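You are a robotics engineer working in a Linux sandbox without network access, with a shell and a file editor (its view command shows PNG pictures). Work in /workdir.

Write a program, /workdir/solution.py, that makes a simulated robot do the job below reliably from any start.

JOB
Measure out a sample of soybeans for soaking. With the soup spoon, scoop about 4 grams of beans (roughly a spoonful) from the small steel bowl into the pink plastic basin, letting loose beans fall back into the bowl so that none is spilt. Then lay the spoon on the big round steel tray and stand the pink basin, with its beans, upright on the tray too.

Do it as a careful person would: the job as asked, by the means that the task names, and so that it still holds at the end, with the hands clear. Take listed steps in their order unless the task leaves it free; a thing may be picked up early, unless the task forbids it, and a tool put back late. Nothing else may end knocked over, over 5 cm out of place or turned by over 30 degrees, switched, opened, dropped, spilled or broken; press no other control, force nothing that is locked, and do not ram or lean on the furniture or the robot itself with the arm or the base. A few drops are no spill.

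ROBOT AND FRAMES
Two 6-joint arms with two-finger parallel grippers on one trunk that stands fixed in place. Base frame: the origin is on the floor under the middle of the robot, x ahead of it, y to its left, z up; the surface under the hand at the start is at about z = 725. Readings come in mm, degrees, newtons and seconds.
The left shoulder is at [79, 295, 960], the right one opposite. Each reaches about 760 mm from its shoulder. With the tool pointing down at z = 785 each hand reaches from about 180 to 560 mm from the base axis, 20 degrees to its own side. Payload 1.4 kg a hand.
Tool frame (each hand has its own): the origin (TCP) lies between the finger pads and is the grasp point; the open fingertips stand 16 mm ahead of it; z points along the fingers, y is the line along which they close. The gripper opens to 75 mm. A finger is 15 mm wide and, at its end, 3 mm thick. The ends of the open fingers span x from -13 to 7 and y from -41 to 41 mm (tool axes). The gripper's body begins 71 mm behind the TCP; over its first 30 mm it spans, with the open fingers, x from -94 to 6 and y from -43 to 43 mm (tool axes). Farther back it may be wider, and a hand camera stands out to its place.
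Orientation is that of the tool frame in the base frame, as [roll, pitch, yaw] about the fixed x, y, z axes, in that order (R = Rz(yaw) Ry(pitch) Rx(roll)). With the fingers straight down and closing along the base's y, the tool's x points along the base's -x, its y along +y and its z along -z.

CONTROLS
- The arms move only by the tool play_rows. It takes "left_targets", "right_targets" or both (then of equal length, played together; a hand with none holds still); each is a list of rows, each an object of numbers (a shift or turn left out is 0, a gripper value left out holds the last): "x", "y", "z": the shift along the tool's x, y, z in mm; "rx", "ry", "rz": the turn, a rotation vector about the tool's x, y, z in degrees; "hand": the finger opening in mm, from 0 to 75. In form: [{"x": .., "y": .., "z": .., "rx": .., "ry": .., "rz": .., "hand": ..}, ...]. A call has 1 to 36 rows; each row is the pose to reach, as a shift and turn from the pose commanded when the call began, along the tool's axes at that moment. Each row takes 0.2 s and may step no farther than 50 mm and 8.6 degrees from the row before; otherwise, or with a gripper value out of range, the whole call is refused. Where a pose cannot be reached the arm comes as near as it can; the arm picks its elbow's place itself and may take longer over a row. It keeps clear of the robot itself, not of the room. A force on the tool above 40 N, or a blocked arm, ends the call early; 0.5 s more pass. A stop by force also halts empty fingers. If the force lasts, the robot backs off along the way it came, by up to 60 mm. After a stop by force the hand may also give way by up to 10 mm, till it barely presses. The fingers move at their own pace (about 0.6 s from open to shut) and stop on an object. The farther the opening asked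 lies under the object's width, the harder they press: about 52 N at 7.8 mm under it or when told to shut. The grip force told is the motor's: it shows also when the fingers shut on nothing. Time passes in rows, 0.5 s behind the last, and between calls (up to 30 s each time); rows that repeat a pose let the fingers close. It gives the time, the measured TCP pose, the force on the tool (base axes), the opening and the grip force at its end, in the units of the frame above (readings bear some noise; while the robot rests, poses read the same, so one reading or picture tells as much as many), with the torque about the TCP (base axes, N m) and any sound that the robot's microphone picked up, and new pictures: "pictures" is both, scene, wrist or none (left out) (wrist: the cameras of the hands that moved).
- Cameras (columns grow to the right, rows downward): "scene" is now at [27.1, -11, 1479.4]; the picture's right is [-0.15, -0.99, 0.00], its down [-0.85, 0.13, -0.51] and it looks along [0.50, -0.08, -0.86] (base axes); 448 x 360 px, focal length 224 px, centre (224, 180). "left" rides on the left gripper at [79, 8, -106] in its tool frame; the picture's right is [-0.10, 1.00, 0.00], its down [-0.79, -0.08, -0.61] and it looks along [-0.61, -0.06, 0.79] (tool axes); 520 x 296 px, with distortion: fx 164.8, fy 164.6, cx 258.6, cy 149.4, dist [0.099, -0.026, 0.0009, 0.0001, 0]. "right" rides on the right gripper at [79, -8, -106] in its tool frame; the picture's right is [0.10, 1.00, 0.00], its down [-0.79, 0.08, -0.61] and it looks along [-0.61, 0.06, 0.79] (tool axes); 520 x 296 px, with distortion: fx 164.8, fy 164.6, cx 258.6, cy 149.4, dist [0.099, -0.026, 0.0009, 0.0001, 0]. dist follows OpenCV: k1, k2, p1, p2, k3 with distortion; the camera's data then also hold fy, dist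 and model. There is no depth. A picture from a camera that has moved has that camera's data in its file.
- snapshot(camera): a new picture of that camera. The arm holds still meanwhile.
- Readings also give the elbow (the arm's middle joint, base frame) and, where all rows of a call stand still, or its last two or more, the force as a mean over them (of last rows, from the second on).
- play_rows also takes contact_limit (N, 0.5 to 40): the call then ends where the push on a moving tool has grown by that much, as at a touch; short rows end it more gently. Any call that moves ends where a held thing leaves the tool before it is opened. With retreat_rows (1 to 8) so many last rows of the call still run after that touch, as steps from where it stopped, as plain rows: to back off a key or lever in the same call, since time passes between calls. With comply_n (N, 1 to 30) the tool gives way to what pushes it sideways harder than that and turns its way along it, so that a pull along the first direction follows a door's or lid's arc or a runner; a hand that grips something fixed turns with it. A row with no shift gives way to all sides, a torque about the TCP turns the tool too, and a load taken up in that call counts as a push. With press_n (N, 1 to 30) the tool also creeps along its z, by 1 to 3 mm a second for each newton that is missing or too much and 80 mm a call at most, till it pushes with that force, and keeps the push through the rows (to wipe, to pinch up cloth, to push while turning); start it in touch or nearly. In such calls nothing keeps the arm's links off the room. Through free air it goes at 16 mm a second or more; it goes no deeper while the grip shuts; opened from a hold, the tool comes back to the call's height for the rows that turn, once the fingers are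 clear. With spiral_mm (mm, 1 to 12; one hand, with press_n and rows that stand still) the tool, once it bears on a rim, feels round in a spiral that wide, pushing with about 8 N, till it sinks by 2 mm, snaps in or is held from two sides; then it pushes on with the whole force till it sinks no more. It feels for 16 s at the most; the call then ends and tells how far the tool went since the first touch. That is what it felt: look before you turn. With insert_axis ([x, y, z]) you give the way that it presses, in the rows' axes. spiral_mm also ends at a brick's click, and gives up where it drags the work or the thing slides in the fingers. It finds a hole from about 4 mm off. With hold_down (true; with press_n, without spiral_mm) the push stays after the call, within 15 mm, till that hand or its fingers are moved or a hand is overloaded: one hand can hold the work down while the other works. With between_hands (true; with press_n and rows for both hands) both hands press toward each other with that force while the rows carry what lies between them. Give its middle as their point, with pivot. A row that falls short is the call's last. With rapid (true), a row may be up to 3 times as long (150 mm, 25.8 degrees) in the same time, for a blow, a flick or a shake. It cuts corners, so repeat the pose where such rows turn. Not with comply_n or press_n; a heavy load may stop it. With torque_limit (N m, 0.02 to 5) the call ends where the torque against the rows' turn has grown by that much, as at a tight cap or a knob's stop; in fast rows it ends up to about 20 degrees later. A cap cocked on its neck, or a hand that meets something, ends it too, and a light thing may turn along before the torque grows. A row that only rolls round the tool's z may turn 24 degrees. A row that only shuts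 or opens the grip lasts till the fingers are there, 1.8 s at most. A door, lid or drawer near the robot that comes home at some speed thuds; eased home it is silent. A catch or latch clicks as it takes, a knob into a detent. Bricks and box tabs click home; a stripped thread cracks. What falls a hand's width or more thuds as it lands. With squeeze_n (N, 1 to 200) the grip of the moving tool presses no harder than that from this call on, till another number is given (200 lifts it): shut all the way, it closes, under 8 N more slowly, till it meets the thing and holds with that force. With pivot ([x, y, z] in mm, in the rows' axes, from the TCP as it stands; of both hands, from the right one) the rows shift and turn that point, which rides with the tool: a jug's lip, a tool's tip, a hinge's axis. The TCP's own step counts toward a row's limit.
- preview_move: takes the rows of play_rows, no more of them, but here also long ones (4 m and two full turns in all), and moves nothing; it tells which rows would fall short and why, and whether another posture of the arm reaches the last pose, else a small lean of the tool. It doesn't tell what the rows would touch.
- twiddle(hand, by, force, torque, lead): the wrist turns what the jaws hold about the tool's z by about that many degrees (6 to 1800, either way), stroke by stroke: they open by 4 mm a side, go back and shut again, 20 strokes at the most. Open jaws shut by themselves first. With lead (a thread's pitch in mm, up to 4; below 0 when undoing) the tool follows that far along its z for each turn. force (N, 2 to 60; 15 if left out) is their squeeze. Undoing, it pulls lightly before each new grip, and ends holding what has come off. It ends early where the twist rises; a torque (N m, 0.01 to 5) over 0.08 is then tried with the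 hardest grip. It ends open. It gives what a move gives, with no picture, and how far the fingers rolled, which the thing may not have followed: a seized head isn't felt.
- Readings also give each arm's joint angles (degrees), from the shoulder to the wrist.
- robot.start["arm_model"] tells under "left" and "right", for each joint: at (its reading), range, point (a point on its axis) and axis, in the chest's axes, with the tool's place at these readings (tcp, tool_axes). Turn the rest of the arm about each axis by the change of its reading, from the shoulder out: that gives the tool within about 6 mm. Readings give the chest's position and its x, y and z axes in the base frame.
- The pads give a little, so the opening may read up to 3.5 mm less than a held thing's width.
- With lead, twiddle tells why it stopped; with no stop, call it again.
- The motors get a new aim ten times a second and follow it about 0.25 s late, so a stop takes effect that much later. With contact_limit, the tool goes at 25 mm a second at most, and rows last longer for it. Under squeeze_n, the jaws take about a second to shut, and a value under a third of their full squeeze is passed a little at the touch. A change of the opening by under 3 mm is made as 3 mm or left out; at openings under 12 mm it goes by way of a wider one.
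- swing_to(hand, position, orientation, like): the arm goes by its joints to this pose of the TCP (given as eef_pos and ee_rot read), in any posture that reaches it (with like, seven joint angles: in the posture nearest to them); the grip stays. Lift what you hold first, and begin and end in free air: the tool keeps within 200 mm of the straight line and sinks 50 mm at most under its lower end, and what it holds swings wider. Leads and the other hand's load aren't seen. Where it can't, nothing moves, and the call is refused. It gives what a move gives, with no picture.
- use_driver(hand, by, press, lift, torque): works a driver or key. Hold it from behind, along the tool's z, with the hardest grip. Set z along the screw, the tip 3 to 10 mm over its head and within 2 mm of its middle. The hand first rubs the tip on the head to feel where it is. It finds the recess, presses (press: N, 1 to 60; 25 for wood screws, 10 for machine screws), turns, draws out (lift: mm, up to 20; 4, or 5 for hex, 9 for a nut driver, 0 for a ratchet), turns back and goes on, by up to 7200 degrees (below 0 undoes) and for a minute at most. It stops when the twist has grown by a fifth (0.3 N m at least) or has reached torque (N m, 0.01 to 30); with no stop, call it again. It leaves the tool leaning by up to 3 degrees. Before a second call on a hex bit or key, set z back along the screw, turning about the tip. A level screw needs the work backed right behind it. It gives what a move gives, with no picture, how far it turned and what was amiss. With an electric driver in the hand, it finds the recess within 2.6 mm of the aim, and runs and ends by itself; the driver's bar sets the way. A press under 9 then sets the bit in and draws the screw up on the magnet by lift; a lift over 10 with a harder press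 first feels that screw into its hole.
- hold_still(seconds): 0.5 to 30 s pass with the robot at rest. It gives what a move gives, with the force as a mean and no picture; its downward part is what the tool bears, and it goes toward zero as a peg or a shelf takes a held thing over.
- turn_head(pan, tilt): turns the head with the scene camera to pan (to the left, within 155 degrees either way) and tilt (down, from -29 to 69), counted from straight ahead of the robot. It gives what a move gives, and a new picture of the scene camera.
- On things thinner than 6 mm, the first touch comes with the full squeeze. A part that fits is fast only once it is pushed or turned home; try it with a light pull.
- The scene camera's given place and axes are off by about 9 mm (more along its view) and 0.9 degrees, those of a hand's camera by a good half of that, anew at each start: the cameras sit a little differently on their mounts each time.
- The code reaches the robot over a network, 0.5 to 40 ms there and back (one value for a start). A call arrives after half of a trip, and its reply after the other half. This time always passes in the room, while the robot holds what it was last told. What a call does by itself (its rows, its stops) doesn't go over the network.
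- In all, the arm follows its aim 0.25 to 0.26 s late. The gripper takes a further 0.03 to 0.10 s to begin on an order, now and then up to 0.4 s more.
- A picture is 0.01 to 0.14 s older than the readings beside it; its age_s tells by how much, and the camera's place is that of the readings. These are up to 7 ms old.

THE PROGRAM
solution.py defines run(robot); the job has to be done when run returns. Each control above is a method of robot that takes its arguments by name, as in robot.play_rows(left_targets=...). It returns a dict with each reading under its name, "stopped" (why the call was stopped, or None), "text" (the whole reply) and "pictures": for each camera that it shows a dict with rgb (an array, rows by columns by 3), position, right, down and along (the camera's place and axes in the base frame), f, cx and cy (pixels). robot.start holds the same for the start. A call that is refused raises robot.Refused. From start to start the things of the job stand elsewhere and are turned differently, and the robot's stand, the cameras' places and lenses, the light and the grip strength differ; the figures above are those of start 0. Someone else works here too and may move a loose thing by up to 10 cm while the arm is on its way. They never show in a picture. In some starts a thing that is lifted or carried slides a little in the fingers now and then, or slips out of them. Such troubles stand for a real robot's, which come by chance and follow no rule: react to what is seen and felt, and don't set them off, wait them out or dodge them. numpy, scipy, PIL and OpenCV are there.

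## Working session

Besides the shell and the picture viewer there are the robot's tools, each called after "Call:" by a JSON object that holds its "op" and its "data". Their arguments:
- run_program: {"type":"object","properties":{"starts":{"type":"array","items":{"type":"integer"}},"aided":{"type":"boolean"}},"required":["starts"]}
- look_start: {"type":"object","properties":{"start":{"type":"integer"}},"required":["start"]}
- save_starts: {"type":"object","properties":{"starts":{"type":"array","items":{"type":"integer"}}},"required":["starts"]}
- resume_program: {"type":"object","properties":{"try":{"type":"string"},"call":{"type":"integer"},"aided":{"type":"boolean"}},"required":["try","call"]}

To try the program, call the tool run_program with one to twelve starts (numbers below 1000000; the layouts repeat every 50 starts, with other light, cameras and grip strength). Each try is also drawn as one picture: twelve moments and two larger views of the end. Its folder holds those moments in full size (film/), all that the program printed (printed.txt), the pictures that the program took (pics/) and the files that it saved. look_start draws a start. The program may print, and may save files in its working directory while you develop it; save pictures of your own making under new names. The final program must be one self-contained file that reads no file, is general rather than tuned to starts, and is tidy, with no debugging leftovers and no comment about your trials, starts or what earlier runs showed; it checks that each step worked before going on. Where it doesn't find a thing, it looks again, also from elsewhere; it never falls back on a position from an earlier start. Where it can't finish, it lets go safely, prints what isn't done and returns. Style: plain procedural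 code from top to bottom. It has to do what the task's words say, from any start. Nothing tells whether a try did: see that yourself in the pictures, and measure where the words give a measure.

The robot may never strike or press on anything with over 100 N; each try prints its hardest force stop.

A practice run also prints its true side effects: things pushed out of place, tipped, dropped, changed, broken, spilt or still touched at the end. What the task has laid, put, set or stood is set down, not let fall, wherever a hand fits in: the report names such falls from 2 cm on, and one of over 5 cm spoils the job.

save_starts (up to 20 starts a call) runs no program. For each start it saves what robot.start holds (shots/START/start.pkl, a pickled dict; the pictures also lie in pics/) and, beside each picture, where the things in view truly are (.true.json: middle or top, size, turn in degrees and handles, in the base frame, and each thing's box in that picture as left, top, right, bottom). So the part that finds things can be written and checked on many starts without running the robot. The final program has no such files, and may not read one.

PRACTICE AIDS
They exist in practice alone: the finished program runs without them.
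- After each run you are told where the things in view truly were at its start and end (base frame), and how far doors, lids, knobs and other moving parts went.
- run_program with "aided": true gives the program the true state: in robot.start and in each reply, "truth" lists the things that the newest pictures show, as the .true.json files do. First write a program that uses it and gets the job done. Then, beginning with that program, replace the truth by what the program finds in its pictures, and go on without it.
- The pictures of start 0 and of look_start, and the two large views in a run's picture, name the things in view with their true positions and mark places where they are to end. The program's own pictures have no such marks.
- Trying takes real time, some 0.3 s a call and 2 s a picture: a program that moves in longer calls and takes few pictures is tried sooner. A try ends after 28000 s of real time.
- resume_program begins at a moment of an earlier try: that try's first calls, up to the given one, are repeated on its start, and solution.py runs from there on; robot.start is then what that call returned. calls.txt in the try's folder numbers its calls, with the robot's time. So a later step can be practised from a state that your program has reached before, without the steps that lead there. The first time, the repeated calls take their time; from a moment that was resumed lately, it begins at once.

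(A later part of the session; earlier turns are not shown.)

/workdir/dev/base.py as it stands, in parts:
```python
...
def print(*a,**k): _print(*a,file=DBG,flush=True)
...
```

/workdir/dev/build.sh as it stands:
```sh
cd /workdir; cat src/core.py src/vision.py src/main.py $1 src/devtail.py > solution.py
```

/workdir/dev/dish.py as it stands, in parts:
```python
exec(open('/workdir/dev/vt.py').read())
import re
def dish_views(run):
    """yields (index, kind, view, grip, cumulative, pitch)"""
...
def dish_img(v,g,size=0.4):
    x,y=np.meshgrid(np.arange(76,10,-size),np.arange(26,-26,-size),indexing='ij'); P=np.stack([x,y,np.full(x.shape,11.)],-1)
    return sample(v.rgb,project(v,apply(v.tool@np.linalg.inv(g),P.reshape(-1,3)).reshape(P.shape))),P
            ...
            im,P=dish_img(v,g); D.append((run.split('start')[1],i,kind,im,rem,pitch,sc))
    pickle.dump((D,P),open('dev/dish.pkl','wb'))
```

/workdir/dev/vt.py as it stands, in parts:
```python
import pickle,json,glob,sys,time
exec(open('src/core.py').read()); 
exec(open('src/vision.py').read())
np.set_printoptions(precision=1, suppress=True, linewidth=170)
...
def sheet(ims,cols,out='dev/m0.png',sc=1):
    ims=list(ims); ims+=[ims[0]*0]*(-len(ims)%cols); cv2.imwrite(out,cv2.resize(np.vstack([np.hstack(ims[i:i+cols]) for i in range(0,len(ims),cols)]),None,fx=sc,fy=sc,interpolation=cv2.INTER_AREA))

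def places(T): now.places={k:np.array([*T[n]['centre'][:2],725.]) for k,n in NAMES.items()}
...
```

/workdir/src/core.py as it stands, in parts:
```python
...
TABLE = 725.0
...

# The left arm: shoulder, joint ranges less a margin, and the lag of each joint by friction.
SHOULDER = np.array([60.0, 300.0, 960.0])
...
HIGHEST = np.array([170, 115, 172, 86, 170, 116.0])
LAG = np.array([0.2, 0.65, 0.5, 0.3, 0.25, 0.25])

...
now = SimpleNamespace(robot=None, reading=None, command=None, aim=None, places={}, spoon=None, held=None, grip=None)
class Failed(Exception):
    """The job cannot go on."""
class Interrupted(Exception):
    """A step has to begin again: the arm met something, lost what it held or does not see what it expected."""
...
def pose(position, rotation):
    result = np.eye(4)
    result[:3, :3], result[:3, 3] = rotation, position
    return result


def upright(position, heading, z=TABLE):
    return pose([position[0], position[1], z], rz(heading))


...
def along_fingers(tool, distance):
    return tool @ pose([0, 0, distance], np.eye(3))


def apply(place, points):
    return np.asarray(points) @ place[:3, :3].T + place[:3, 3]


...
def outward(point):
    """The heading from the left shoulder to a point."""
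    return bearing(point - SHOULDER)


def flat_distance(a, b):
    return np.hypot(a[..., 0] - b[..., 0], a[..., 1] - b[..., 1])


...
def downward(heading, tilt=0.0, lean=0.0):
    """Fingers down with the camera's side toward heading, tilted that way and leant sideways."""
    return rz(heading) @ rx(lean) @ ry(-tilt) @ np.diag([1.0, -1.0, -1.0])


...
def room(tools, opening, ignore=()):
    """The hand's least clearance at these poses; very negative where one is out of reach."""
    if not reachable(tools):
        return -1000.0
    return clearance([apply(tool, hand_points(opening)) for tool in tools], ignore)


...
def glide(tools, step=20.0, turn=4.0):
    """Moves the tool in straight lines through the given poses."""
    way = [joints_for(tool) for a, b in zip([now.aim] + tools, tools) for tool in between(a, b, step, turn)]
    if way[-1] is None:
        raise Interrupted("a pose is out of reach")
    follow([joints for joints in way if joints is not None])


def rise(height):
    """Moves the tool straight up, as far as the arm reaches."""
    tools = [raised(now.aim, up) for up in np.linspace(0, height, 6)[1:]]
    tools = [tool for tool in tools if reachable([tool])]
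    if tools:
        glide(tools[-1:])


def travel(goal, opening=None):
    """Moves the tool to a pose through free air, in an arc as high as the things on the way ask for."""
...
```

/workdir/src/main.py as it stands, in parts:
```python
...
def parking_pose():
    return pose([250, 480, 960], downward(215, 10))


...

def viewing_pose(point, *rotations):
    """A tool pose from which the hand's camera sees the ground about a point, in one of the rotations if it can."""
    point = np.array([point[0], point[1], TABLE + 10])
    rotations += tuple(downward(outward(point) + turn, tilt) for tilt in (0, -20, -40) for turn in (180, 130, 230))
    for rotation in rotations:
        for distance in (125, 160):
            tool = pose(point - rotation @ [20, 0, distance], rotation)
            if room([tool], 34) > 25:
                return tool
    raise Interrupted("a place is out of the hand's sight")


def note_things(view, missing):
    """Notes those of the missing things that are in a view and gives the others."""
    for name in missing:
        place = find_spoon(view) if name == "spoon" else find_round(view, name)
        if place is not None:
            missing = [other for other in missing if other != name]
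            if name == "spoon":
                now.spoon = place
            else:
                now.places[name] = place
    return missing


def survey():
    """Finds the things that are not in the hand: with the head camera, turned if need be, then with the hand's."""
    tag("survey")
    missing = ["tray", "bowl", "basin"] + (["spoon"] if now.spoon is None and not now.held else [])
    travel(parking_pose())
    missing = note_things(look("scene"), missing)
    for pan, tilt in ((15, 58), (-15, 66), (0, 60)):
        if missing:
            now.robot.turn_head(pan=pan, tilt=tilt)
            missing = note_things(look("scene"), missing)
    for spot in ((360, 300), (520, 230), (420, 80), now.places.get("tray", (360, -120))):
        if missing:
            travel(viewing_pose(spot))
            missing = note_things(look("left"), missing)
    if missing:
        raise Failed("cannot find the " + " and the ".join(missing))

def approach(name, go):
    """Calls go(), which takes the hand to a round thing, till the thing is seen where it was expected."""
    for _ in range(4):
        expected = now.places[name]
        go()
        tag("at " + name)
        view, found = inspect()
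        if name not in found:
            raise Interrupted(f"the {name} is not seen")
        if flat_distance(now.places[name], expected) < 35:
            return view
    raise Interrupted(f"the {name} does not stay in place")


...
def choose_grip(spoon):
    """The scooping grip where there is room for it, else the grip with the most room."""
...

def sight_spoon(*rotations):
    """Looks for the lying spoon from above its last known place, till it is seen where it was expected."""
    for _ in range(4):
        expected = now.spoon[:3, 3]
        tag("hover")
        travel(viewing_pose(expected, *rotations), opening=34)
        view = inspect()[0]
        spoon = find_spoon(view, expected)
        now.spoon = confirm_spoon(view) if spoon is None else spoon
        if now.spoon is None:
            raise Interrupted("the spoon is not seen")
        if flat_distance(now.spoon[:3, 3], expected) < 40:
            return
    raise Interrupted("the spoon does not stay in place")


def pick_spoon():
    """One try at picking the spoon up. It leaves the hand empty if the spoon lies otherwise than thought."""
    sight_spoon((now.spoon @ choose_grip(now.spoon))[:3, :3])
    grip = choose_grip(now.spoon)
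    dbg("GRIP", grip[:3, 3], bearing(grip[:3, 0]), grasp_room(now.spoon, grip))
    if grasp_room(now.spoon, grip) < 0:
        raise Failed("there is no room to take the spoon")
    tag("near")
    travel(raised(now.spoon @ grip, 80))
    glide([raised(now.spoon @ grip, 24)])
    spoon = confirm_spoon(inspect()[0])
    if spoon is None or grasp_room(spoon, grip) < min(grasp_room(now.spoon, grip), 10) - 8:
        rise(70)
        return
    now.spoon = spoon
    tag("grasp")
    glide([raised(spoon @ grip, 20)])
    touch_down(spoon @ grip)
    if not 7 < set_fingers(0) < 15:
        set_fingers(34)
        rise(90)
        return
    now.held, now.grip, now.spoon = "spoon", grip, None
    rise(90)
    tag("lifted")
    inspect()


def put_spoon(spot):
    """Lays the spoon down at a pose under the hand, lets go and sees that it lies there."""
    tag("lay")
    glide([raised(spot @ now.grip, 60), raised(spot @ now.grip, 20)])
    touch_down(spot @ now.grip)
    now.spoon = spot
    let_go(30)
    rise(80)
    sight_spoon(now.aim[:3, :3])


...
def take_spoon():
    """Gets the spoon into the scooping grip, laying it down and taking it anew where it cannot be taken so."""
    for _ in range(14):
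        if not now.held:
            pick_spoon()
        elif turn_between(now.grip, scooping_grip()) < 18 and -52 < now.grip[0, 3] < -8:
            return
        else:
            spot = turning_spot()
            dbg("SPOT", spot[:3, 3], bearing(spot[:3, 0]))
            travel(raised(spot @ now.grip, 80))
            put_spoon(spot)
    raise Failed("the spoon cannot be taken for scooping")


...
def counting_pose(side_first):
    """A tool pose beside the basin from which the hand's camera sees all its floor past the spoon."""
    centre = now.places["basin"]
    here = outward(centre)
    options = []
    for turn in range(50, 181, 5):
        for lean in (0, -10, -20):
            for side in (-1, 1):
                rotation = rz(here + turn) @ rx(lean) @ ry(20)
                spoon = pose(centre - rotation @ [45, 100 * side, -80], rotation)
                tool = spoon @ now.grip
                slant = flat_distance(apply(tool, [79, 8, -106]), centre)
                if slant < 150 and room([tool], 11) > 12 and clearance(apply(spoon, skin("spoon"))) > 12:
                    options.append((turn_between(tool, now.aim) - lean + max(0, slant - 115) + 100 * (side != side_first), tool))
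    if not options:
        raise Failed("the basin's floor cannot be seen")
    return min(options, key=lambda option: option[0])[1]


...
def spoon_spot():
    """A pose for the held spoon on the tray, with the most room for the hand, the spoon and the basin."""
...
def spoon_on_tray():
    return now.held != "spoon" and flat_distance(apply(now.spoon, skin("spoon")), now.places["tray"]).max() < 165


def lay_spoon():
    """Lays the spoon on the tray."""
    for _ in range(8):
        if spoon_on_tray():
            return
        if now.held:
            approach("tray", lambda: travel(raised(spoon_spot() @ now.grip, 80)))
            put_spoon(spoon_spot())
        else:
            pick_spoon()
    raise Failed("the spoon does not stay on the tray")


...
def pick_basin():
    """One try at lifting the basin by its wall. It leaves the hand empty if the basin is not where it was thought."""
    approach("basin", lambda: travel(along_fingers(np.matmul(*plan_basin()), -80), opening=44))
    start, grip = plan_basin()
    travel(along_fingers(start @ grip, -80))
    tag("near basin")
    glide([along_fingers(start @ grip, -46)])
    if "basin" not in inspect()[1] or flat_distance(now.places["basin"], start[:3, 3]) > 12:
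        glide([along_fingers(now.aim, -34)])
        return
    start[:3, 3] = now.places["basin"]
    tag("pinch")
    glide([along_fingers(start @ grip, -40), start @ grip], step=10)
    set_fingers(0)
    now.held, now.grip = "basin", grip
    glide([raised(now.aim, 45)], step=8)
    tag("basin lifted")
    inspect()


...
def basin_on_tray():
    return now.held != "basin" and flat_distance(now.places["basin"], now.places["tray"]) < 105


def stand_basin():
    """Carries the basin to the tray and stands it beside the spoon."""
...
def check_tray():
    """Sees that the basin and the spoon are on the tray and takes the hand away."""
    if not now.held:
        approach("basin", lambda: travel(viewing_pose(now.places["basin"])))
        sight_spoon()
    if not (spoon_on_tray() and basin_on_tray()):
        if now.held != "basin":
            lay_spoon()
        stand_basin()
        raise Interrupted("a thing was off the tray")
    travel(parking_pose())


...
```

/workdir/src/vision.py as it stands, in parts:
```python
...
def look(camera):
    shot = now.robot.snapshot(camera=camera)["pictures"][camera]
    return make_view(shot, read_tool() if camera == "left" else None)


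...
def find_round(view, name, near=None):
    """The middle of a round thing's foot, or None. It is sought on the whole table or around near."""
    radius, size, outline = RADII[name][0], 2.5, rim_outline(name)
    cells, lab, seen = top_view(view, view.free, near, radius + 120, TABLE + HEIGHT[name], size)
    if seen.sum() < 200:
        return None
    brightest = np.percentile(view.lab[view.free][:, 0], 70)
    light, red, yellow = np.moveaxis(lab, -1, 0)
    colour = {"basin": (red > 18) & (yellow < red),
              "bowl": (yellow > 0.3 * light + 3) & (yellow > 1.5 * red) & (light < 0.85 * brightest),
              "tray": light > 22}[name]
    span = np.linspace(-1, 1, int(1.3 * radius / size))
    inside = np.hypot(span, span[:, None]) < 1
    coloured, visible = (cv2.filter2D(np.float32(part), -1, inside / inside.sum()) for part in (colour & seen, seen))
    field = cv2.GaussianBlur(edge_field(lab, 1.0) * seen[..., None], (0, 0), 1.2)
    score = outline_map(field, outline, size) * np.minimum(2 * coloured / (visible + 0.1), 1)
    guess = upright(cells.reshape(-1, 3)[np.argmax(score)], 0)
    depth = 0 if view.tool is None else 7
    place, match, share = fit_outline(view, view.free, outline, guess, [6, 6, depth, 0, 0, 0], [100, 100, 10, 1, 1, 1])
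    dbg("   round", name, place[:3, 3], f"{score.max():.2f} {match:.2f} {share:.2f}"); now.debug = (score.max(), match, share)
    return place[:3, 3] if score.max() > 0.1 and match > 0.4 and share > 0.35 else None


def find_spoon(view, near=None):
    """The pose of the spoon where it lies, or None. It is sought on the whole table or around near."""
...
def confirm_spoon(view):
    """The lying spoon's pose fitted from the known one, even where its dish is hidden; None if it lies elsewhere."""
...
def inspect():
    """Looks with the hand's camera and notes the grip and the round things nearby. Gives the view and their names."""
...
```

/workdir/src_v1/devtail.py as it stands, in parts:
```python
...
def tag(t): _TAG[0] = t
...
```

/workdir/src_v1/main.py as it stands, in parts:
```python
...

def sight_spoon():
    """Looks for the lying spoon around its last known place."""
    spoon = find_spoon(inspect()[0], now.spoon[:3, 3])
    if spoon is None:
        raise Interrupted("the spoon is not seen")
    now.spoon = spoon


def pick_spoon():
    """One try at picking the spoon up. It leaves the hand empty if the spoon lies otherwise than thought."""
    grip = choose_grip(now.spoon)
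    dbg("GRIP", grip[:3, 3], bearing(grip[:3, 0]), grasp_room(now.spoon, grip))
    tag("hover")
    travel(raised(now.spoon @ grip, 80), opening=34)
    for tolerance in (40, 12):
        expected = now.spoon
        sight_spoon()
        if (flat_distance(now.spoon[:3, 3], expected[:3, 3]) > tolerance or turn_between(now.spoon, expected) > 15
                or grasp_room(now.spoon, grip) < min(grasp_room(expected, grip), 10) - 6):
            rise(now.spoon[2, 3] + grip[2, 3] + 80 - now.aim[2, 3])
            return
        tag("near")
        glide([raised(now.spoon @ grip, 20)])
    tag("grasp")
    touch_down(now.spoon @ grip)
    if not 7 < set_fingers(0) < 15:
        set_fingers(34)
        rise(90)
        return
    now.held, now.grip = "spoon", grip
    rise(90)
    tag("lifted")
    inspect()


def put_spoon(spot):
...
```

View /workdir/dev/m0.png

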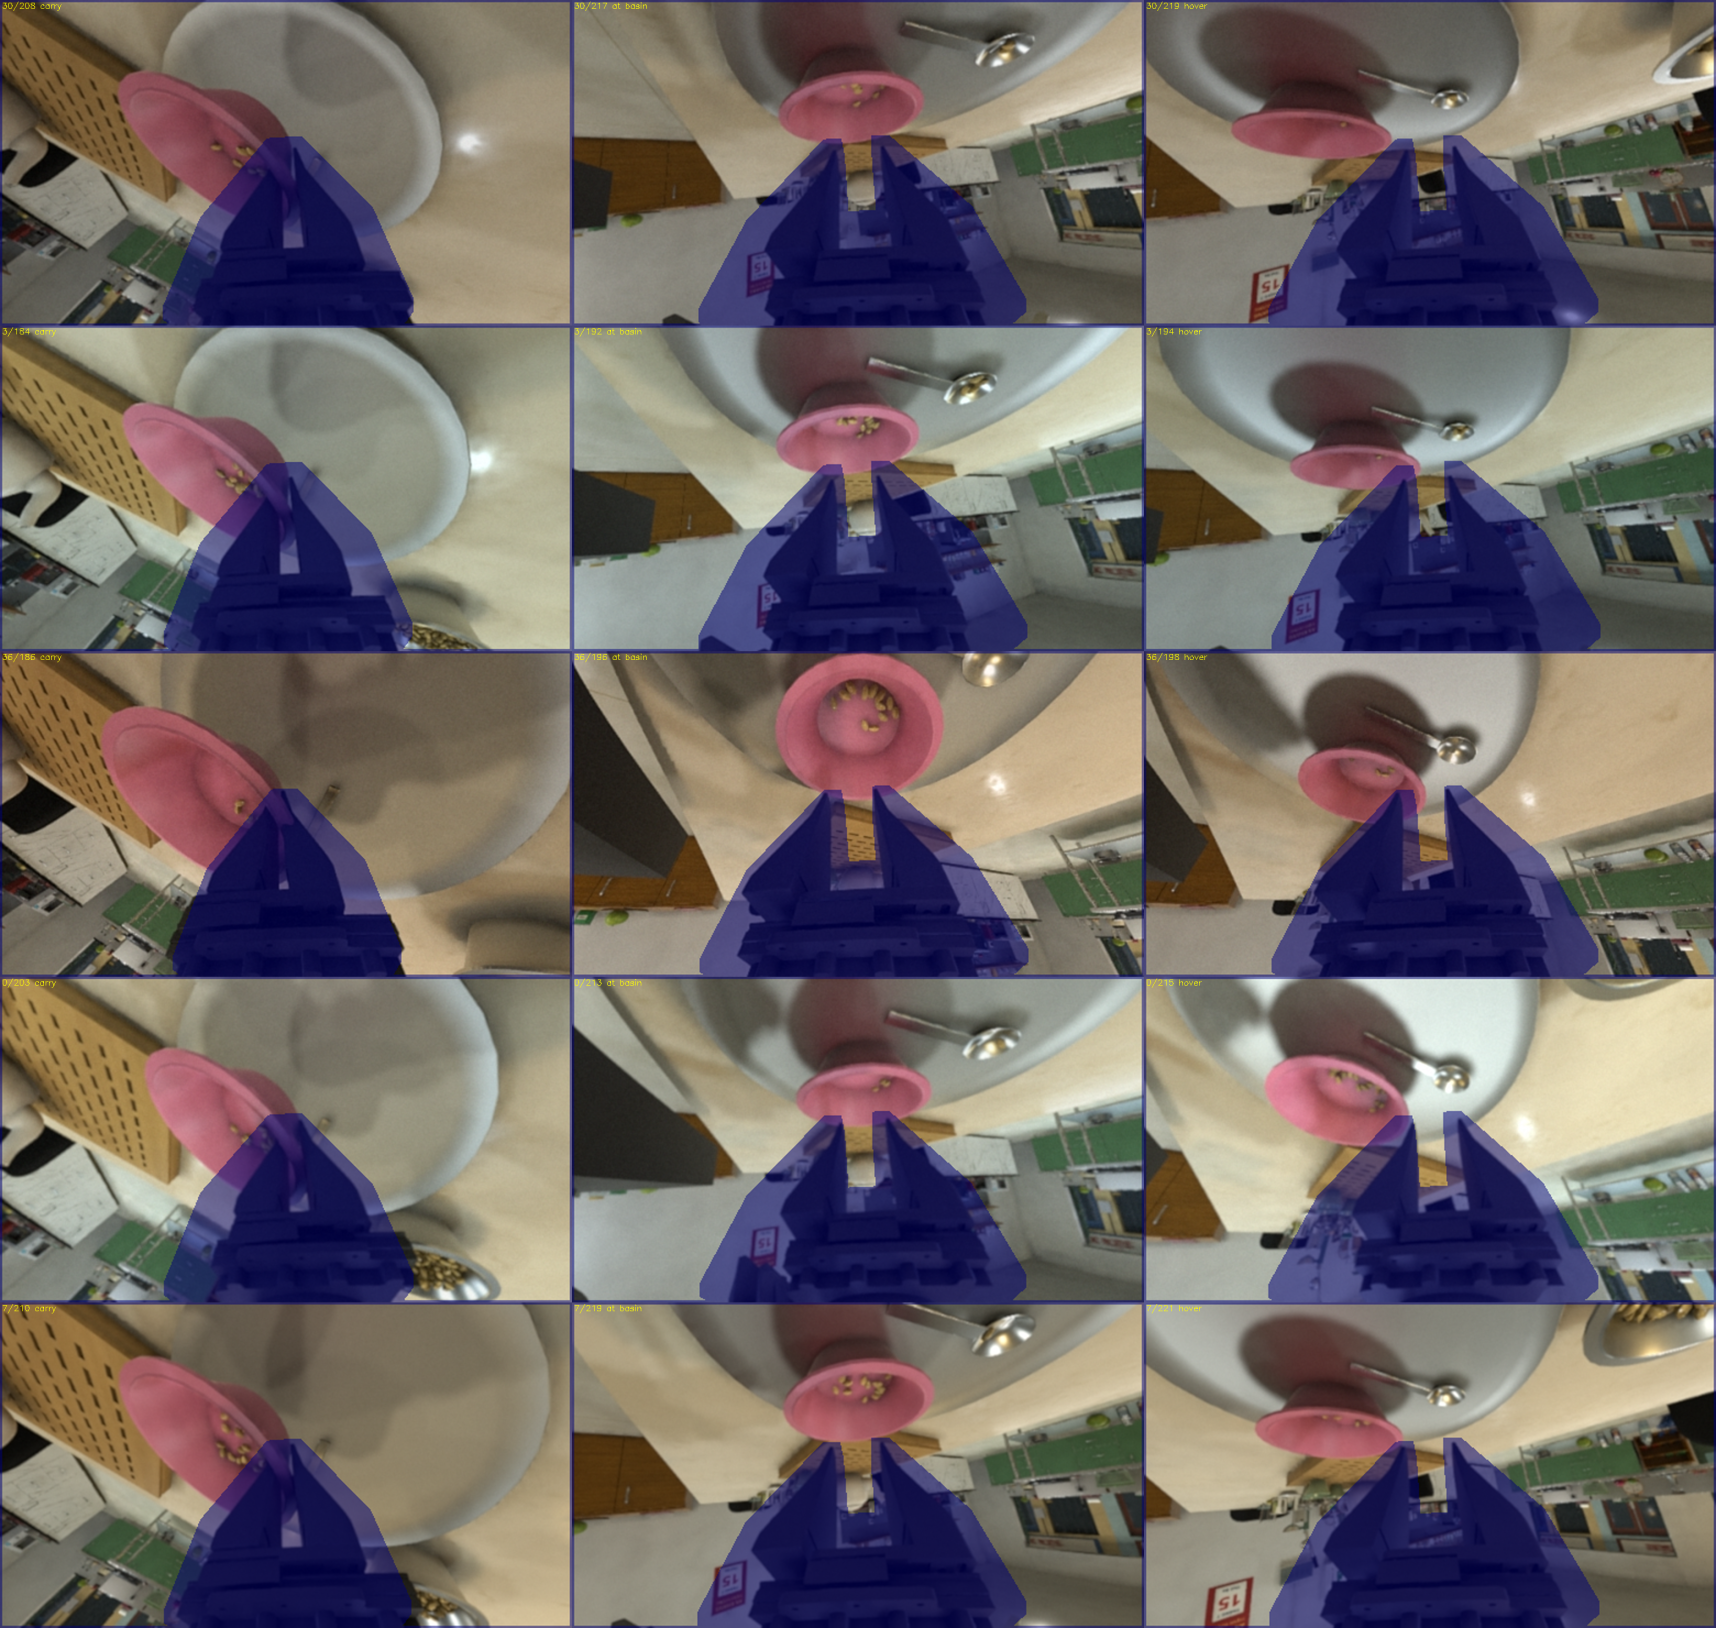

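```bash
cd /workdir; python3 - <<'E'
def sub(path, old, new):
    s=open(path).read()
    assert s.count(old)==1, (path, old, s.count(old))
    open(path,'w').write(s.replace(old,new))
C,V,M='src/core.py','src/vision.py','src/main.py'
sub(V,'''    guess = upright(cells.reshape(-1, 3)[np.argmax(score)], 0)
    depth = 0''','''    if near is not None:
        score[flat_distance(cells, near) > 130] = 0
    guess = upright(cells.reshape(-1, 3)[np.argmax(score)], 0)
    depth = 0''')
s=open(M).read()
a=s.index('def viewing_pose('); b=s.index('def approach(')
s=s[:a]+'''def viewing_pose(point, *rotations):
    """A tool pose from which the hand's camera sees the ground about a point, or None.

    It has one of the given rotations if the arm can do that, else the one with the steepest view.
    """
    point = np.array([point[0], point[1], TABLE + 10])
    others = [downward(outward(point) + turn, tilt, lean) for turn in range(70, 291, 20)
              for tilt in (30, 15, 0, -20, -40) for lean in (0, -15, 15, -30, 30)]
    for rotation in list(rotations) + sorted(others, key=lambda rotation: (rotation @ ([20, 0, 125] - CAMERA))[2]):
        for distance in (125, 160):
            tool = pose(point - rotation @ [20, 0, distance], rotation)
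            if room([tool], 34) > 25:
                return tool
    return None


def search_views():
    """One picture of the table after another: from the head, turned this way and that, then from the hand."""
    tag("survey")
    for head in (None, (15, 58), (-15, 66), (0, 60)):
        travel(parking_pose())
        if head:
            now.robot.turn_head(pan=head[0], tilt=head[1])
        yield look("scene")
    for spot in (now.places.get("tray", (360, -120)), (420, 80), (520, 230), (360, 300)):
        tool = viewing_pose(spot)
        if tool is not None:
            travel(tool)
            yield look("left")


def survey():
    """Finds the tray, the bowl and the basin."""
    missing = ["tray", "bowl", "basin"]
    for view in search_views():
        for name in list(missing):
            centre = find_round(view, name)
            if centre is not None:
                now.places[name] = centre
                missing.remove(name)
        if not missing:
            return
    raise Failed("cannot find the " + " and the ".join(missing))


'''+s[b:]
a=s.index('def sight_spoon('); b=s.index('    grip = choose_grip(now.spoon)\n    dbg')
s=s[:a]+'''def sight_spoon():
    """Looks for the lying spoon from above its supposed place and tells whether it is seen thereabouts."""
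    for _ in range(4):
        expected = now.spoon[:3, 3]
        tool = viewing_pose(expected, (now.spoon @ choose_grip(now.spoon))[:3, :3])
        if tool is None:
            break
        tag("hover")
        travel(tool, opening=34)
        view = inspect()[0]
        spoon = find_spoon(view, expected)
        now.spoon = confirm_spoon(view) if spoon is None else spoon
        if now.spoon is None:
            break
        if flat_distance(now.spoon[:3, 3], expected) < 40:
            return True
    now.spoon = None
    return False


def locate_spoon():
    """Sees the lying spoon from above: at its last known place, or else wherever a search shows it."""
    if now.spoon is not None and sight_spoon():
        return
    for view in search_views():
        now.spoon = find_spoon(view)
        if now.spoon is not None and sight_spoon():
            return
    raise Failed("cannot find the spoon")


def pick_spoon():
    """One try at picking the spoon up. It leaves the hand empty if the spoon lies otherwise than thought."""
    locate_spoon()
'''+s[b:]
open(M,'w').write(s)
sub(M,'''    """Lays the spoon down at a pose under the hand, lets go and sees that it lies there."""''','''    """Lays the spoon down at a pose under the hand and lets go."""''')
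sub(M,'''    rise(80)
    sight_spoon(now.aim[:3, :3])
''','''    rise(80)
''')
sub(M,'''    return now.held != "spoon" and flat_distance(apply(now.spoon''','''    return now.spoon is not None and flat_distance(apply(now.spoon''')
sub(M,'''            put_spoon(spoon_spot())
''','''            put_spoon(spoon_spot())
            locate_spoon()
''')
sub(M,'''    if "basin" not in inspect()[1] or flat_distance(now.places["basin"], start[:3, 3]) > 12:
        glide([along_fingers(now.aim, -34)])
        return
    start[:3, 3] = now.places["basin"]
    tag("pinch")
    glide([along_fingers(start @ grip, -40), start @ grip], step=10)
''','''    stayed = "basin" in inspect()[1] and flat_distance(now.places["basin"], start[:3, 3]) < 35
    start[:3, 3] = now.places["basin"]
    way = [along_fingers(start @ grip, distance) for distance in (-66, 0)]
    glide([along_fingers(now.aim, -20)])
    if not stayed or room(way, 44, ["table", "basin"]) < 0:
        return
    tag("pinch")
    glide(way, step=10)
''')
sub(M,'''    if not now.held:
        approach("basin", lambda: travel(viewing_pose(now.places["basin"])))
        sight_spoon()
    if not (spoon_on_tray() and basin_on_tray()):
        if now.held != "basin":
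            lay_spoon()
        stand_basin()
        raise Interrupted("a thing was off the tray")
    travel(parking_pose())
''','''    for _ in range(3):
        if not now.held:
            locate_spoon()
        lay_spoon()
        stand_basin()
        survey()
        if basin_on_tray():
            return
    raise Failed("the basin does not stay on the tray")
''')
sub(M,'"""Sees that the basin and the spoon are on the tray and takes the hand away."""','"""Sees that the spoon and the basin are on the tray, puts back what is not and takes the hand away."""')
sub(C,'''LAG = np''','''CAMERA = np.array([79.0, 8.0, -106.0])
LAG = np''')
sub(C,"# The left arm: shoulder, joint ranges less a margin, and the lag of each joint by friction.","# The left arm: shoulder, joint ranges less a margin, its camera in the tool's frame and each joint's lag by friction.")
sub(M,"apply(tool, [79, 8, -106])","apply(tool, CAMERA)")
E
python3 - <<'E'
import os; os.chdir('/workdir'); exec(open('dev/vt.py').read())
D,P=pickle.load(open('dev/dish.pkl','rb'))
stuck={'0':(3,1),'15':(3,3),'3':(5,4),'30':(2,2),'36':(0,0),'7':(1,1)}
rad=np.hypot((P[...,0]-41.5)/26,P[...,1]/19.8)
def est(im,th,dark):
    im=cv2.GaussianBlur(im,(0,0),1.0); r,g,b=np.moveaxis(im,-1,0)
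    y=np.log((r+g+.02)/(2*b+.02)); dish=rad<0.97
    steel=np.percentile(y[rad<.9],12)
    front=dish&(P[...,0]>36)
    m=(y-steel>th)&front
    if m.sum()>50: m&=g>dark*np.percentile(g[m],80)
    m=ndimage.binary_opening(m,iterations=3)
    return m,y-steel
for th in(.25,.3,.35,.4,.45,.5):
  for dark in(0,.5,.6):
    A=np.array([est(d[3],th,dark)[0].sum()*.16 for d in D]); N=np.array([d[4]+stuck[d[0]][d[6]] for d in D]); k=N<13
    c=np.polyfit(A[k],N[k],1); print(th,dark,f'{1/c[0]:.0f} {c[1]:.2f} rms {np.std(np.polyval(c,A[k])-N[k]):.2f}',[f'{np.mean((np.polyval(c,A)-N)[k&np.array([d[0]==r for d in D])]):.1f}' for r in stuck])
ims=[]
for d in D:
    if d[2]=='rim' and d[5] in(60,76,84,92,100,108):
        m,y=est(d[3],.35,0); a=cv2.applyColorMap(np.uint8(np.clip(y,0,.8)*318),cv2.COLORMAP_JET); a[m^ndimage.binary_erosion(m)]=255; cv2.putText(a,f"{d[4]+stuck[d[0]][d[6]]:.1f}",(2,160),0,.45,(255,255,255),1); ims.append(a)
sheet(ims,12)
E
```

```text
0.25 0 58 -1.78 rms 0.91 ['-0.5', '0.6', '-0.7', '-0.1', '0.4', '-0.2']
0.25 0.5 48 -2.44 rms 0.93 ['-0.1', '0.2', '-0.4', '0.1', '0.4', '-0.4']
0.25 0.6 40 -2.79 rms 1.04 ['0.1', '-0.0', '-0.1', '0.4', '0.3', '-0.7']
0.3 0 57 -1.12 rms 0.95 ['-0.5', '0.7', '-0.7', '0.0', '0.4', '-0.3']
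0.3 0.5 48 -1.67 rms 0.97 ['-0.2', '0.2', '-0.4', '0.3', '0.4', '-0.5']
0.3 0.6 41 -1.85 rms 1.09 ['-0.0', '0.1', '-0.1', '0.5', '0.3', '-0.7']
0.35 0 55 -0.78 rms 1.00 ['-0.5', '0.6', '-0.8', '0.1', '0.4', '-0.3']
0.35 0.5 47 -1.19 rms 1.07 ['-0.2', '0.1', '-0.4', '0.3', '0.5', '-0.5']
0.35 0.6 40 -1.30 rms 1.17 ['0.0', '-0.0', '-0.2', '0.4', '0.4', '-0.7']
0.4 0 50 -0.52 rms 1.20 ['-0.3', '0.3', '-0.9', '0.2', '0.6', '-0.3']
0.4 0.5 44 -0.74 rms 1.34 ['-0.0', '-0.2', '-0.6', '0.3', '0.7', '-0.4']
0.4 0.6 39 -0.80 rms 1.46 ['0.2', '-0.3', '-0.4', '0.4', '0.6', '-0.6']
0.45 0 48 0.29 rms 1.80 ['-0.0', '-0.3', '-1.3', '0.3', '0.9', '-0.1']
0.45 0.5 46 0.42 rms 2.00 ['0.2', '-0.7', '-1.0', '0.4', '1.0', '-0.2']
0.45 0.6 41 0.48 rms 2.11 ['0.4', '-0.8', '-0.9', '0.4', '1.1', '-0.4']
0.5 0 56 2.19 rms 2.50 ['0.1', '-1.0', '-1.8', '0.4', '1.3', '0.3']
0.5 0.5 58 2.56 rms 2.64 ['0.3', '-1.2', '-1.6', '0.4', '1.4', '0.3']
0.5 0.6 56 2.76 rms 2.72 ['0.3', '-1.2', '-1.5', '0.4', '1.5', '0.1']
```

View /workdir/dev/m0.png

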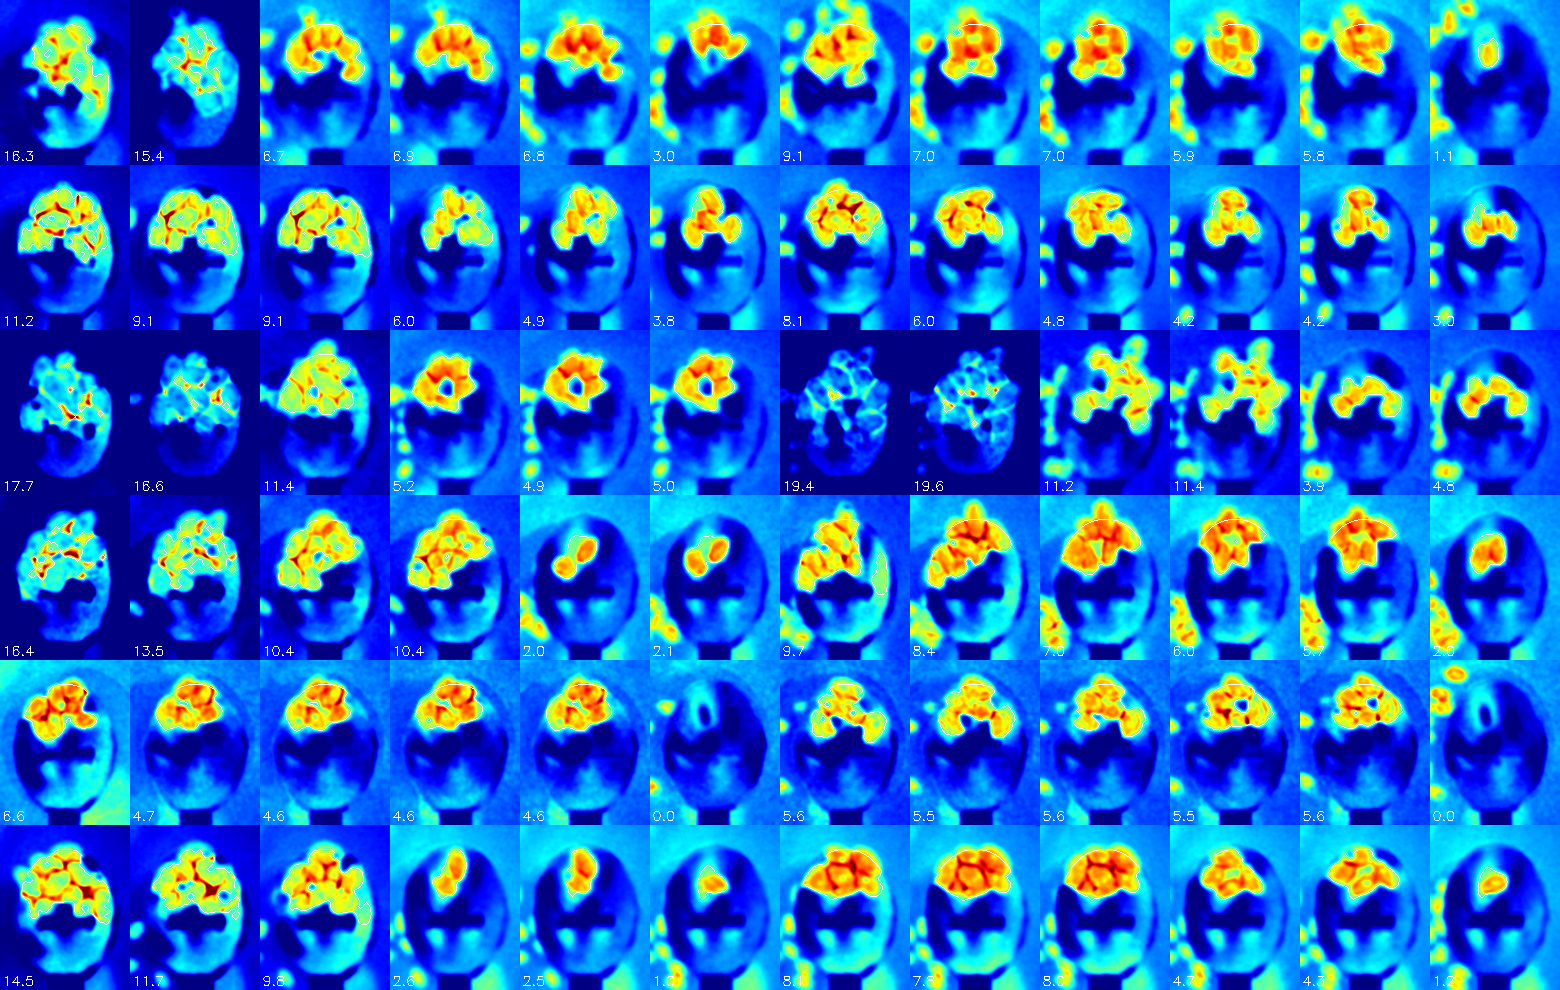

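```bash
cd /workdir; cat > dev/dish2.py <<'E'
exec(open('/workdir/dev/dish.py').read().split("if __name__")[0])
D=[]
for run in sys.argv[1:]:
    for i,kind,v,g,rem,pitch,sc in dish_views(run):
        im,P=dish_img(v,g); 
        fing=v.rgb[200:285,200:320][~v.free[200:285,200:320]]; fing=fing[fing[:,1]<np.percentile(fing[:,1],70)]
        D.append((run.split('start')[1],i,kind,im,rem,pitch,sc,np.mean(fing,0)))
pickle.dump((D,P),open('dev/dish.pkl','wb'))
E
python3 -W ignore dev/dish2.py runs/024_start*; python3 - <<'E'
import os; os.chdir('/workdir'); exec(open('dev/vt.py').read())
np.set_printoptions(precision=2)
D,P=pickle.load(open('dev/dish.pkl','rb'))
stuck={'0':(3,1),'15':(3,3),'3':(5,4),'30':(2,2),'36':(0,0),'7':(1,1)}
rad=np.hypot((P[...,0]-41.5)/26,P[...,1]/19.8)
Y=lambda im:np.log((im[...,0]+im[...,1]+.02)/(2*im[...,2]+.02))
for r in stuck:
    rows=[]
    for d in D:
        n=d[4]+stuck[d[0]][d[6]]
        if d[0]==r and 2.5<n<8:
            y=Y(cv2.GaussianBlur(d[3],(0,0),1)); st=np.percentile(y[rad<.9],12); m=(y-st>.35)&(rad<.97)&(P[...,0]>36)
            rows.append([st,np.median(y[m]),Y(d[7]),d[7][1]])
    print(r,np.mean(rows,0),np.std(rows,0))
for th in(.3,.35,.4,.45,.5,.55):
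  for x0 in(28,36):
    def est(d):
        y=Y(cv2.GaussianBlur(d[3],(0,0),1))-Y(d[7]); return (np.clip((y-th)/.12+.5,0,1)*(rad<.97)*(P[...,0]>x0)).sum()*.16
    A=np.array([est(d) for d in D]); N=np.array([d[4]+stuck[d[0]][d[6]] for d in D]); k=N<13
    c=np.polyfit(A[k],N[k],1); print(th,x0,f'{1/c[0]:.0f} {c[1]:.2f} rms {np.std(np.polyval(c,A[k])-N[k]):.2f}',[f'{np.mean((np.polyval(c,A)-N)[k&np.array([d[0]==r for d in D])]):.1f}' for r in stuck],'heaps',np.sort(np.polyval(c,A[~k]))[[0,3,-1]])
E
```

```text
0 [0.02 0.56 0.11 0.17] [0.01 0.01 0.01 0.01]
15 [0.03 0.53 0.12 0.15] [0.03 0.02 0.01 0.01]
3 [-0.01  0.51  0.08  0.16] [0.02 0.01 0.01 0.01]
30 [0.03 0.6  0.15 0.14] [0.01 0.01 0.   0.  ]
36 [0.12 0.66 0.22 0.13] [0.02 0.01 0.   0.01]
7 [0.07 0.61 0.2  0.15] [0.01 0.03 0.01 0.01]
0.3 28 62 0.09 rms 0.87 ['-0.6', '0.8', '-0.6', '-0.1', '0.4', '-0.4'] heaps [12.02 12.45 16.37]
0.3 36 60 -0.03 rms 0.85 ['-0.5', '0.8', '-0.5', '-0.1', '0.4', '-0.4'] heaps [11.66 12.15 14.68]
0.35 28 55 0.22 rms 0.83 ['-0.5', '0.6', '-0.5', '-0.0', '0.4', '-0.4'] heaps [12.12 12.55 16.9 ]
0.35 36 54 0.19 rms 0.82 ['-0.4', '0.6', '-0.5', '-0.0', '0.5', '-0.5'] heaps [11.97 12.42 15.61]
0.4 28 47 0.57 rms 0.88 ['-0.3', '0.3', '-0.4', '0.1', '0.6', '-0.6'] heaps [11.76 12.56 17.82]
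0.4 36 47 0.57 rms 0.88 ['-0.3', '0.3', '-0.4', '0.1', '0.6', '-0.6'] heaps [11.77 12.55 16.8 ]
0.45 28 36 1.23 rms 1.12 ['-0.1', '-0.0', '-0.4', '0.3', '0.7', '-0.7'] heaps [11.16 12.61 19.  ]
0.45 36 36 1.23 rms 1.12 ['-0.1', '-0.0', '-0.4', '0.3', '0.7', '-0.7'] heaps [11.17 12.62 18.33]
0.5 28 23 1.94 rms 1.34 ['-0.1', '-0.1', '-0.6', '0.2', '0.9', '-0.6'] heaps [11.43 12.32 21.18]
0.5 36 23 1.94 rms 1.34 ['-0.1', '-0.1', '-0.6', '0.2', '0.9', '-0.6'] heaps [11.43 12.32 19.93]
0.55 28 12 2.59 rms 1.52 ['-0.3', '0.2', '-1.1', '-0.1', '0.8', '-0.1'] heaps [11.52 13.81 24.64]
0.55 36 12 2.59 rms 1.52 ['-0.3', '0.2', '-1.1', '-0.1', '0.8', '-0.1'] heaps [11.52 13.81 23.7 ]
```

```bash
cd /workdir; cat > dev/pol.py <<'E'
import numpy as np
S=np.array([[16,16,15,7,7,7,3,3],[9,9,7,7,6,6,1,1],[11,9,9,9,6,5,4,3],[8,7,6,5,4,4,3,3],[18,18,17,11,5,5,5,5],[19,19,19,11,11,4,4,4],[16,16,13,10,10,2,2,2],[10,8,8,7,6,6,2,2],[7,5,5,5,5,5,0,0],[6,6,6,6,6,6,0,0],[14,13,12,10,2,2,1,1],[8,8,8,8,4,4,1,1]])
rng=np.random.default_rng(0)
def trial(most,enough,a0,learn,grow,maxs=7):
    c=0; al=a0; home=rng.integers(6); bias=rng.normal()*.5; pours=0
    for n in range(maxs):
        if c>=enough-(n>=4): break
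        s=S[2*home+rng.integers(2)] if rng.random()<.5 else S[rng.integers(12)]
        k=0; seen=lambda k:s[k]+bias+rng.normal()*.6
        while k<7 and c+seen(k)-al>most+grow*n: k+=1
        while k<7 and c<enough: c+=s[k]-s[k+1]; k+=1; pours+=1
        if learn and k==7: al=learn*seen(7)
    else: n+=1
    return c,n,pours
for enough in(6,7):
  for most in(9,10,11):
    for a0,learn,grow in((0,0,0),(0,0,.5),(1,0,0),(0,.6,0),(0,1,0)):
        R=np.array([trial(most,enough,a0,learn,grow) for _ in range(3000)]); h=np.bincount(np.clip(R[:,0],4,13),minlength=14)[4:]/30
        print(enough,most,a0,learn,grow,' '.join(f'{i+4}:{x:4.1f}' for i,x in enumerate(h)),f'scoops {R[:,1].mean():.1f} p90 {np.percentile(R[:,1],90):.0f} pours {R[:,2].mean():.1f}')
E
python3 dev/pol.py
```

```text
6 9 0 0 0 4: 3.4 5: 9.2 6:42.8 7:25.9 8:14.9 9: 2.7 10: 1.2 11: 0.0 12: 0.0 13: 0.0 scoops 2.2 p90 4 pours 7.7
6 9 0 0 0.5 4: 0.6 5: 3.3 6:44.0 7:24.3 8:20.1 9: 4.7 10: 2.9 11: 0.2 12: 0.0 13: 0.0 scoops 2.0 p90 4 pours 7.5
6 9 1 0 0 4: 1.1 5: 2.8 6:35.7 7:23.3 8:30.7 9: 3.3 10: 2.9 11: 0.3 12: 0.0 13: 0.0 scoops 1.7 p90 3 pours 6.7
6 9 0 0.6 0 4: 0.1 5: 1.7 6:43.9 7:25.1 8:20.7 9: 3.5 10: 4.2 11: 0.8 12: 0.0 13: 0.0 scoops 1.7 p90 3 pours 6.8
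6 9 0 1 0 4: 0.0 5: 1.5 6:43.5 7:26.5 8:19.7 9: 2.7 10: 3.4 11: 2.4 12: 0.3 13: 0.0 scoops 1.7 p90 3 pours 6.7
6 10 0 0 0 4: 0.8 5: 3.3 6:35.8 7:24.8 8:29.6 9: 3.1 10: 2.2 11: 0.3 12: 0.0 13: 0.0 scoops 1.7 p90 3 pours 6.7
6 10 0 0 0.5 4: 0.1 5: 1.4 6:34.9 7:27.0 8:29.7 9: 2.9 10: 3.5 11: 0.4 12: 0.0 13: 0.0 scoops 1.6 p90 3 pours 6.4
6 10 1 0 0 4: 0.1 5: 0.7 6:30.7 7:25.4 8:35.4 9: 2.0 10: 4.9 11: 0.8 12: 0.0 13: 0.0 scoops 1.4 p90 2 pours 5.5
6 10 0 0.6 0 4: 0.1 5: 0.8 6:35.5 7:24.4 8:30.8 9: 2.9 10: 3.9 11: 1.5 12: 0.1 13: 0.0 scoops 1.5 p90 2 pours 6.2
6 10 0 1 0 4: 0.0 5: 0.4 6:37.6 7:25.1 8:29.6 9: 2.5 10: 1.9 11: 1.7 12: 1.2 13: 0.0 scoops 1.5 p90 2 pours 6.0
6 11 0 0 0 4: 0.1 5: 1.0 6:29.9 7:25.3 8:36.4 9: 2.4 10: 4.1 11: 0.7 12: 0.0 13: 0.0 scoops 1.4 p90 2 pours 5.5
6 11 0 0 0.5 4: 0.1 5: 0.6 6:29.2 7:24.9 8:38.1 9: 1.6 10: 4.4 11: 1.0 12: 0.0 13: 0.0 scoops 1.3 p90 2 pours 5.3
6 11 1 0 0 4: 0.0 5: 0.4 6:32.6 7:25.4 8:32.5 9: 1.0 10: 5.8 11: 2.2 12: 0.1 13: 0.0 scoops 1.2 p90 2 pours 5.0
6 11 0 0.6 0 4: 0.0 5: 0.4 6:31.1 7:27.8 8:34.6 9: 1.7 10: 2.8 11: 1.3 12: 0.2 13: 0.1 scoops 1.3 p90 2 pours 5.4
6 11 0 1 0 4: 0.0 5: 0.1 6:32.3 7:26.4 8:34.9 9: 1.9 10: 1.7 11: 1.2 12: 1.1 13: 0.4 scoops 1.3 p90 2 pours 5.2
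7 9 0 0 0 4: 3.2 5: 6.0 6:37.1 7:31.8 8:16.7 9: 3.9 10: 1.0 11: 0.3 12: 0.0 13: 0.0 scoops 3.4 p90 7 pours 9.1
7 9 0 0 0.5 4: 0.5 5: 0.3 6:21.0 7:42.8 8:20.1 9: 8.2 10: 3.7 11: 3.2 12: 0.1 13: 0.0 scoops 2.8 p90 4 pours 8.9
7 9 1 0 0 4: 0.7 5: 1.4 6:17.0 7:39.4 8:31.1 9: 5.6 10: 2.7 11: 1.9 12: 0.1 13: 0.0 scoops 2.4 p90 4 pours 7.7
7 9 0 0.6 0 4: 0.1 5: 0.4 6:15.6 7:46.1 8:21.1 9: 6.5 10: 5.0 11: 4.3 12: 0.9 13: 0.0 scoops 2.5 p90 4 pours 8.2
7 9 0 1 0 4: 0.0 5: 0.1 6: 9.3 7:46.1 8:21.6 9: 6.1 10: 6.9 11: 7.5 12: 2.3 13: 0.1 scoops 2.3 p90 4 pours 8.1
7 10 0 0 0 4: 0.9 5: 1.3 6:18.1 7:40.0 8:28.6 9: 5.9 10: 3.6 11: 1.6 12: 0.0 13: 0.0 scoops 2.5 p90 4 pours 8.0
7 10 0 0 0.5 4: 0.2 5: 0.2 6: 8.0 7:40.2 8:32.7 9: 7.2 10: 4.7 11: 5.3 12: 1.6 13: 0.0 scoops 2.1 p90 4 pours 7.6
7 10 1 0 0 4: 0.2 5: 0.2 6: 5.8 7:43.5 8:36.2 9: 4.2 10: 4.3 11: 4.3 12: 1.1 13: 0.0 scoops 1.8 p90 4 pours 6.6
7 10 0 0.6 0 4: 0.2 5: 0.1 6: 6.1 7:42.3 8:31.8 9: 5.8 10: 6.4 11: 5.3 12: 2.0 13: 0.0 scoops 2.0 p90 4 pours 7.3
7 10 0 1 0 4: 0.0 5: 0.1 6: 4.1 7:45.4 8:31.5 9: 4.7 10: 5.1 11: 5.5 12: 3.2 13: 0.4 scoops 1.9 p90 3 pours 7.3
7 11 0 0 0 4: 0.2 5: 0.3 6: 5.7 7:43.9 8:34.8 9: 4.6 10: 4.7 11: 4.2 12: 1.6 13: 0.0 scoops 1.8 p90 4 pours 6.5
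7 11 0 0 0.5 4: 0.0 5: 0.1 6: 2.7 7:44.2 8:35.7 9: 3.7 10: 5.5 11: 5.9 12: 2.1 13: 0.0 scoops 1.7 p90 3 pours 6.4
7 11 1 0 0 4: 0.0 5: 0.1 6: 2.6 7:43.8 8:33.1 9: 3.1 10: 8.0 11: 6.7 12: 2.6 13: 0.0 scoops 1.5 p90 3 pours 6.2
7 11 0 0.6 0 4: 0.0 5: 0.2 6: 2.8 7:43.8 8:34.7 9: 3.5 10: 5.8 11: 6.0 12: 3.1 13: 0.0 scoops 1.7 p90 3 pours 6.6
7 11 0 1 0 4: 0.0 5: 0.0 6: 1.8 7:43.7 8:36.3 9: 3.7 10: 4.8 11: 4.5 12: 3.9 13: 1.2 scoops 1.6 p90 3 pours 6.4
```

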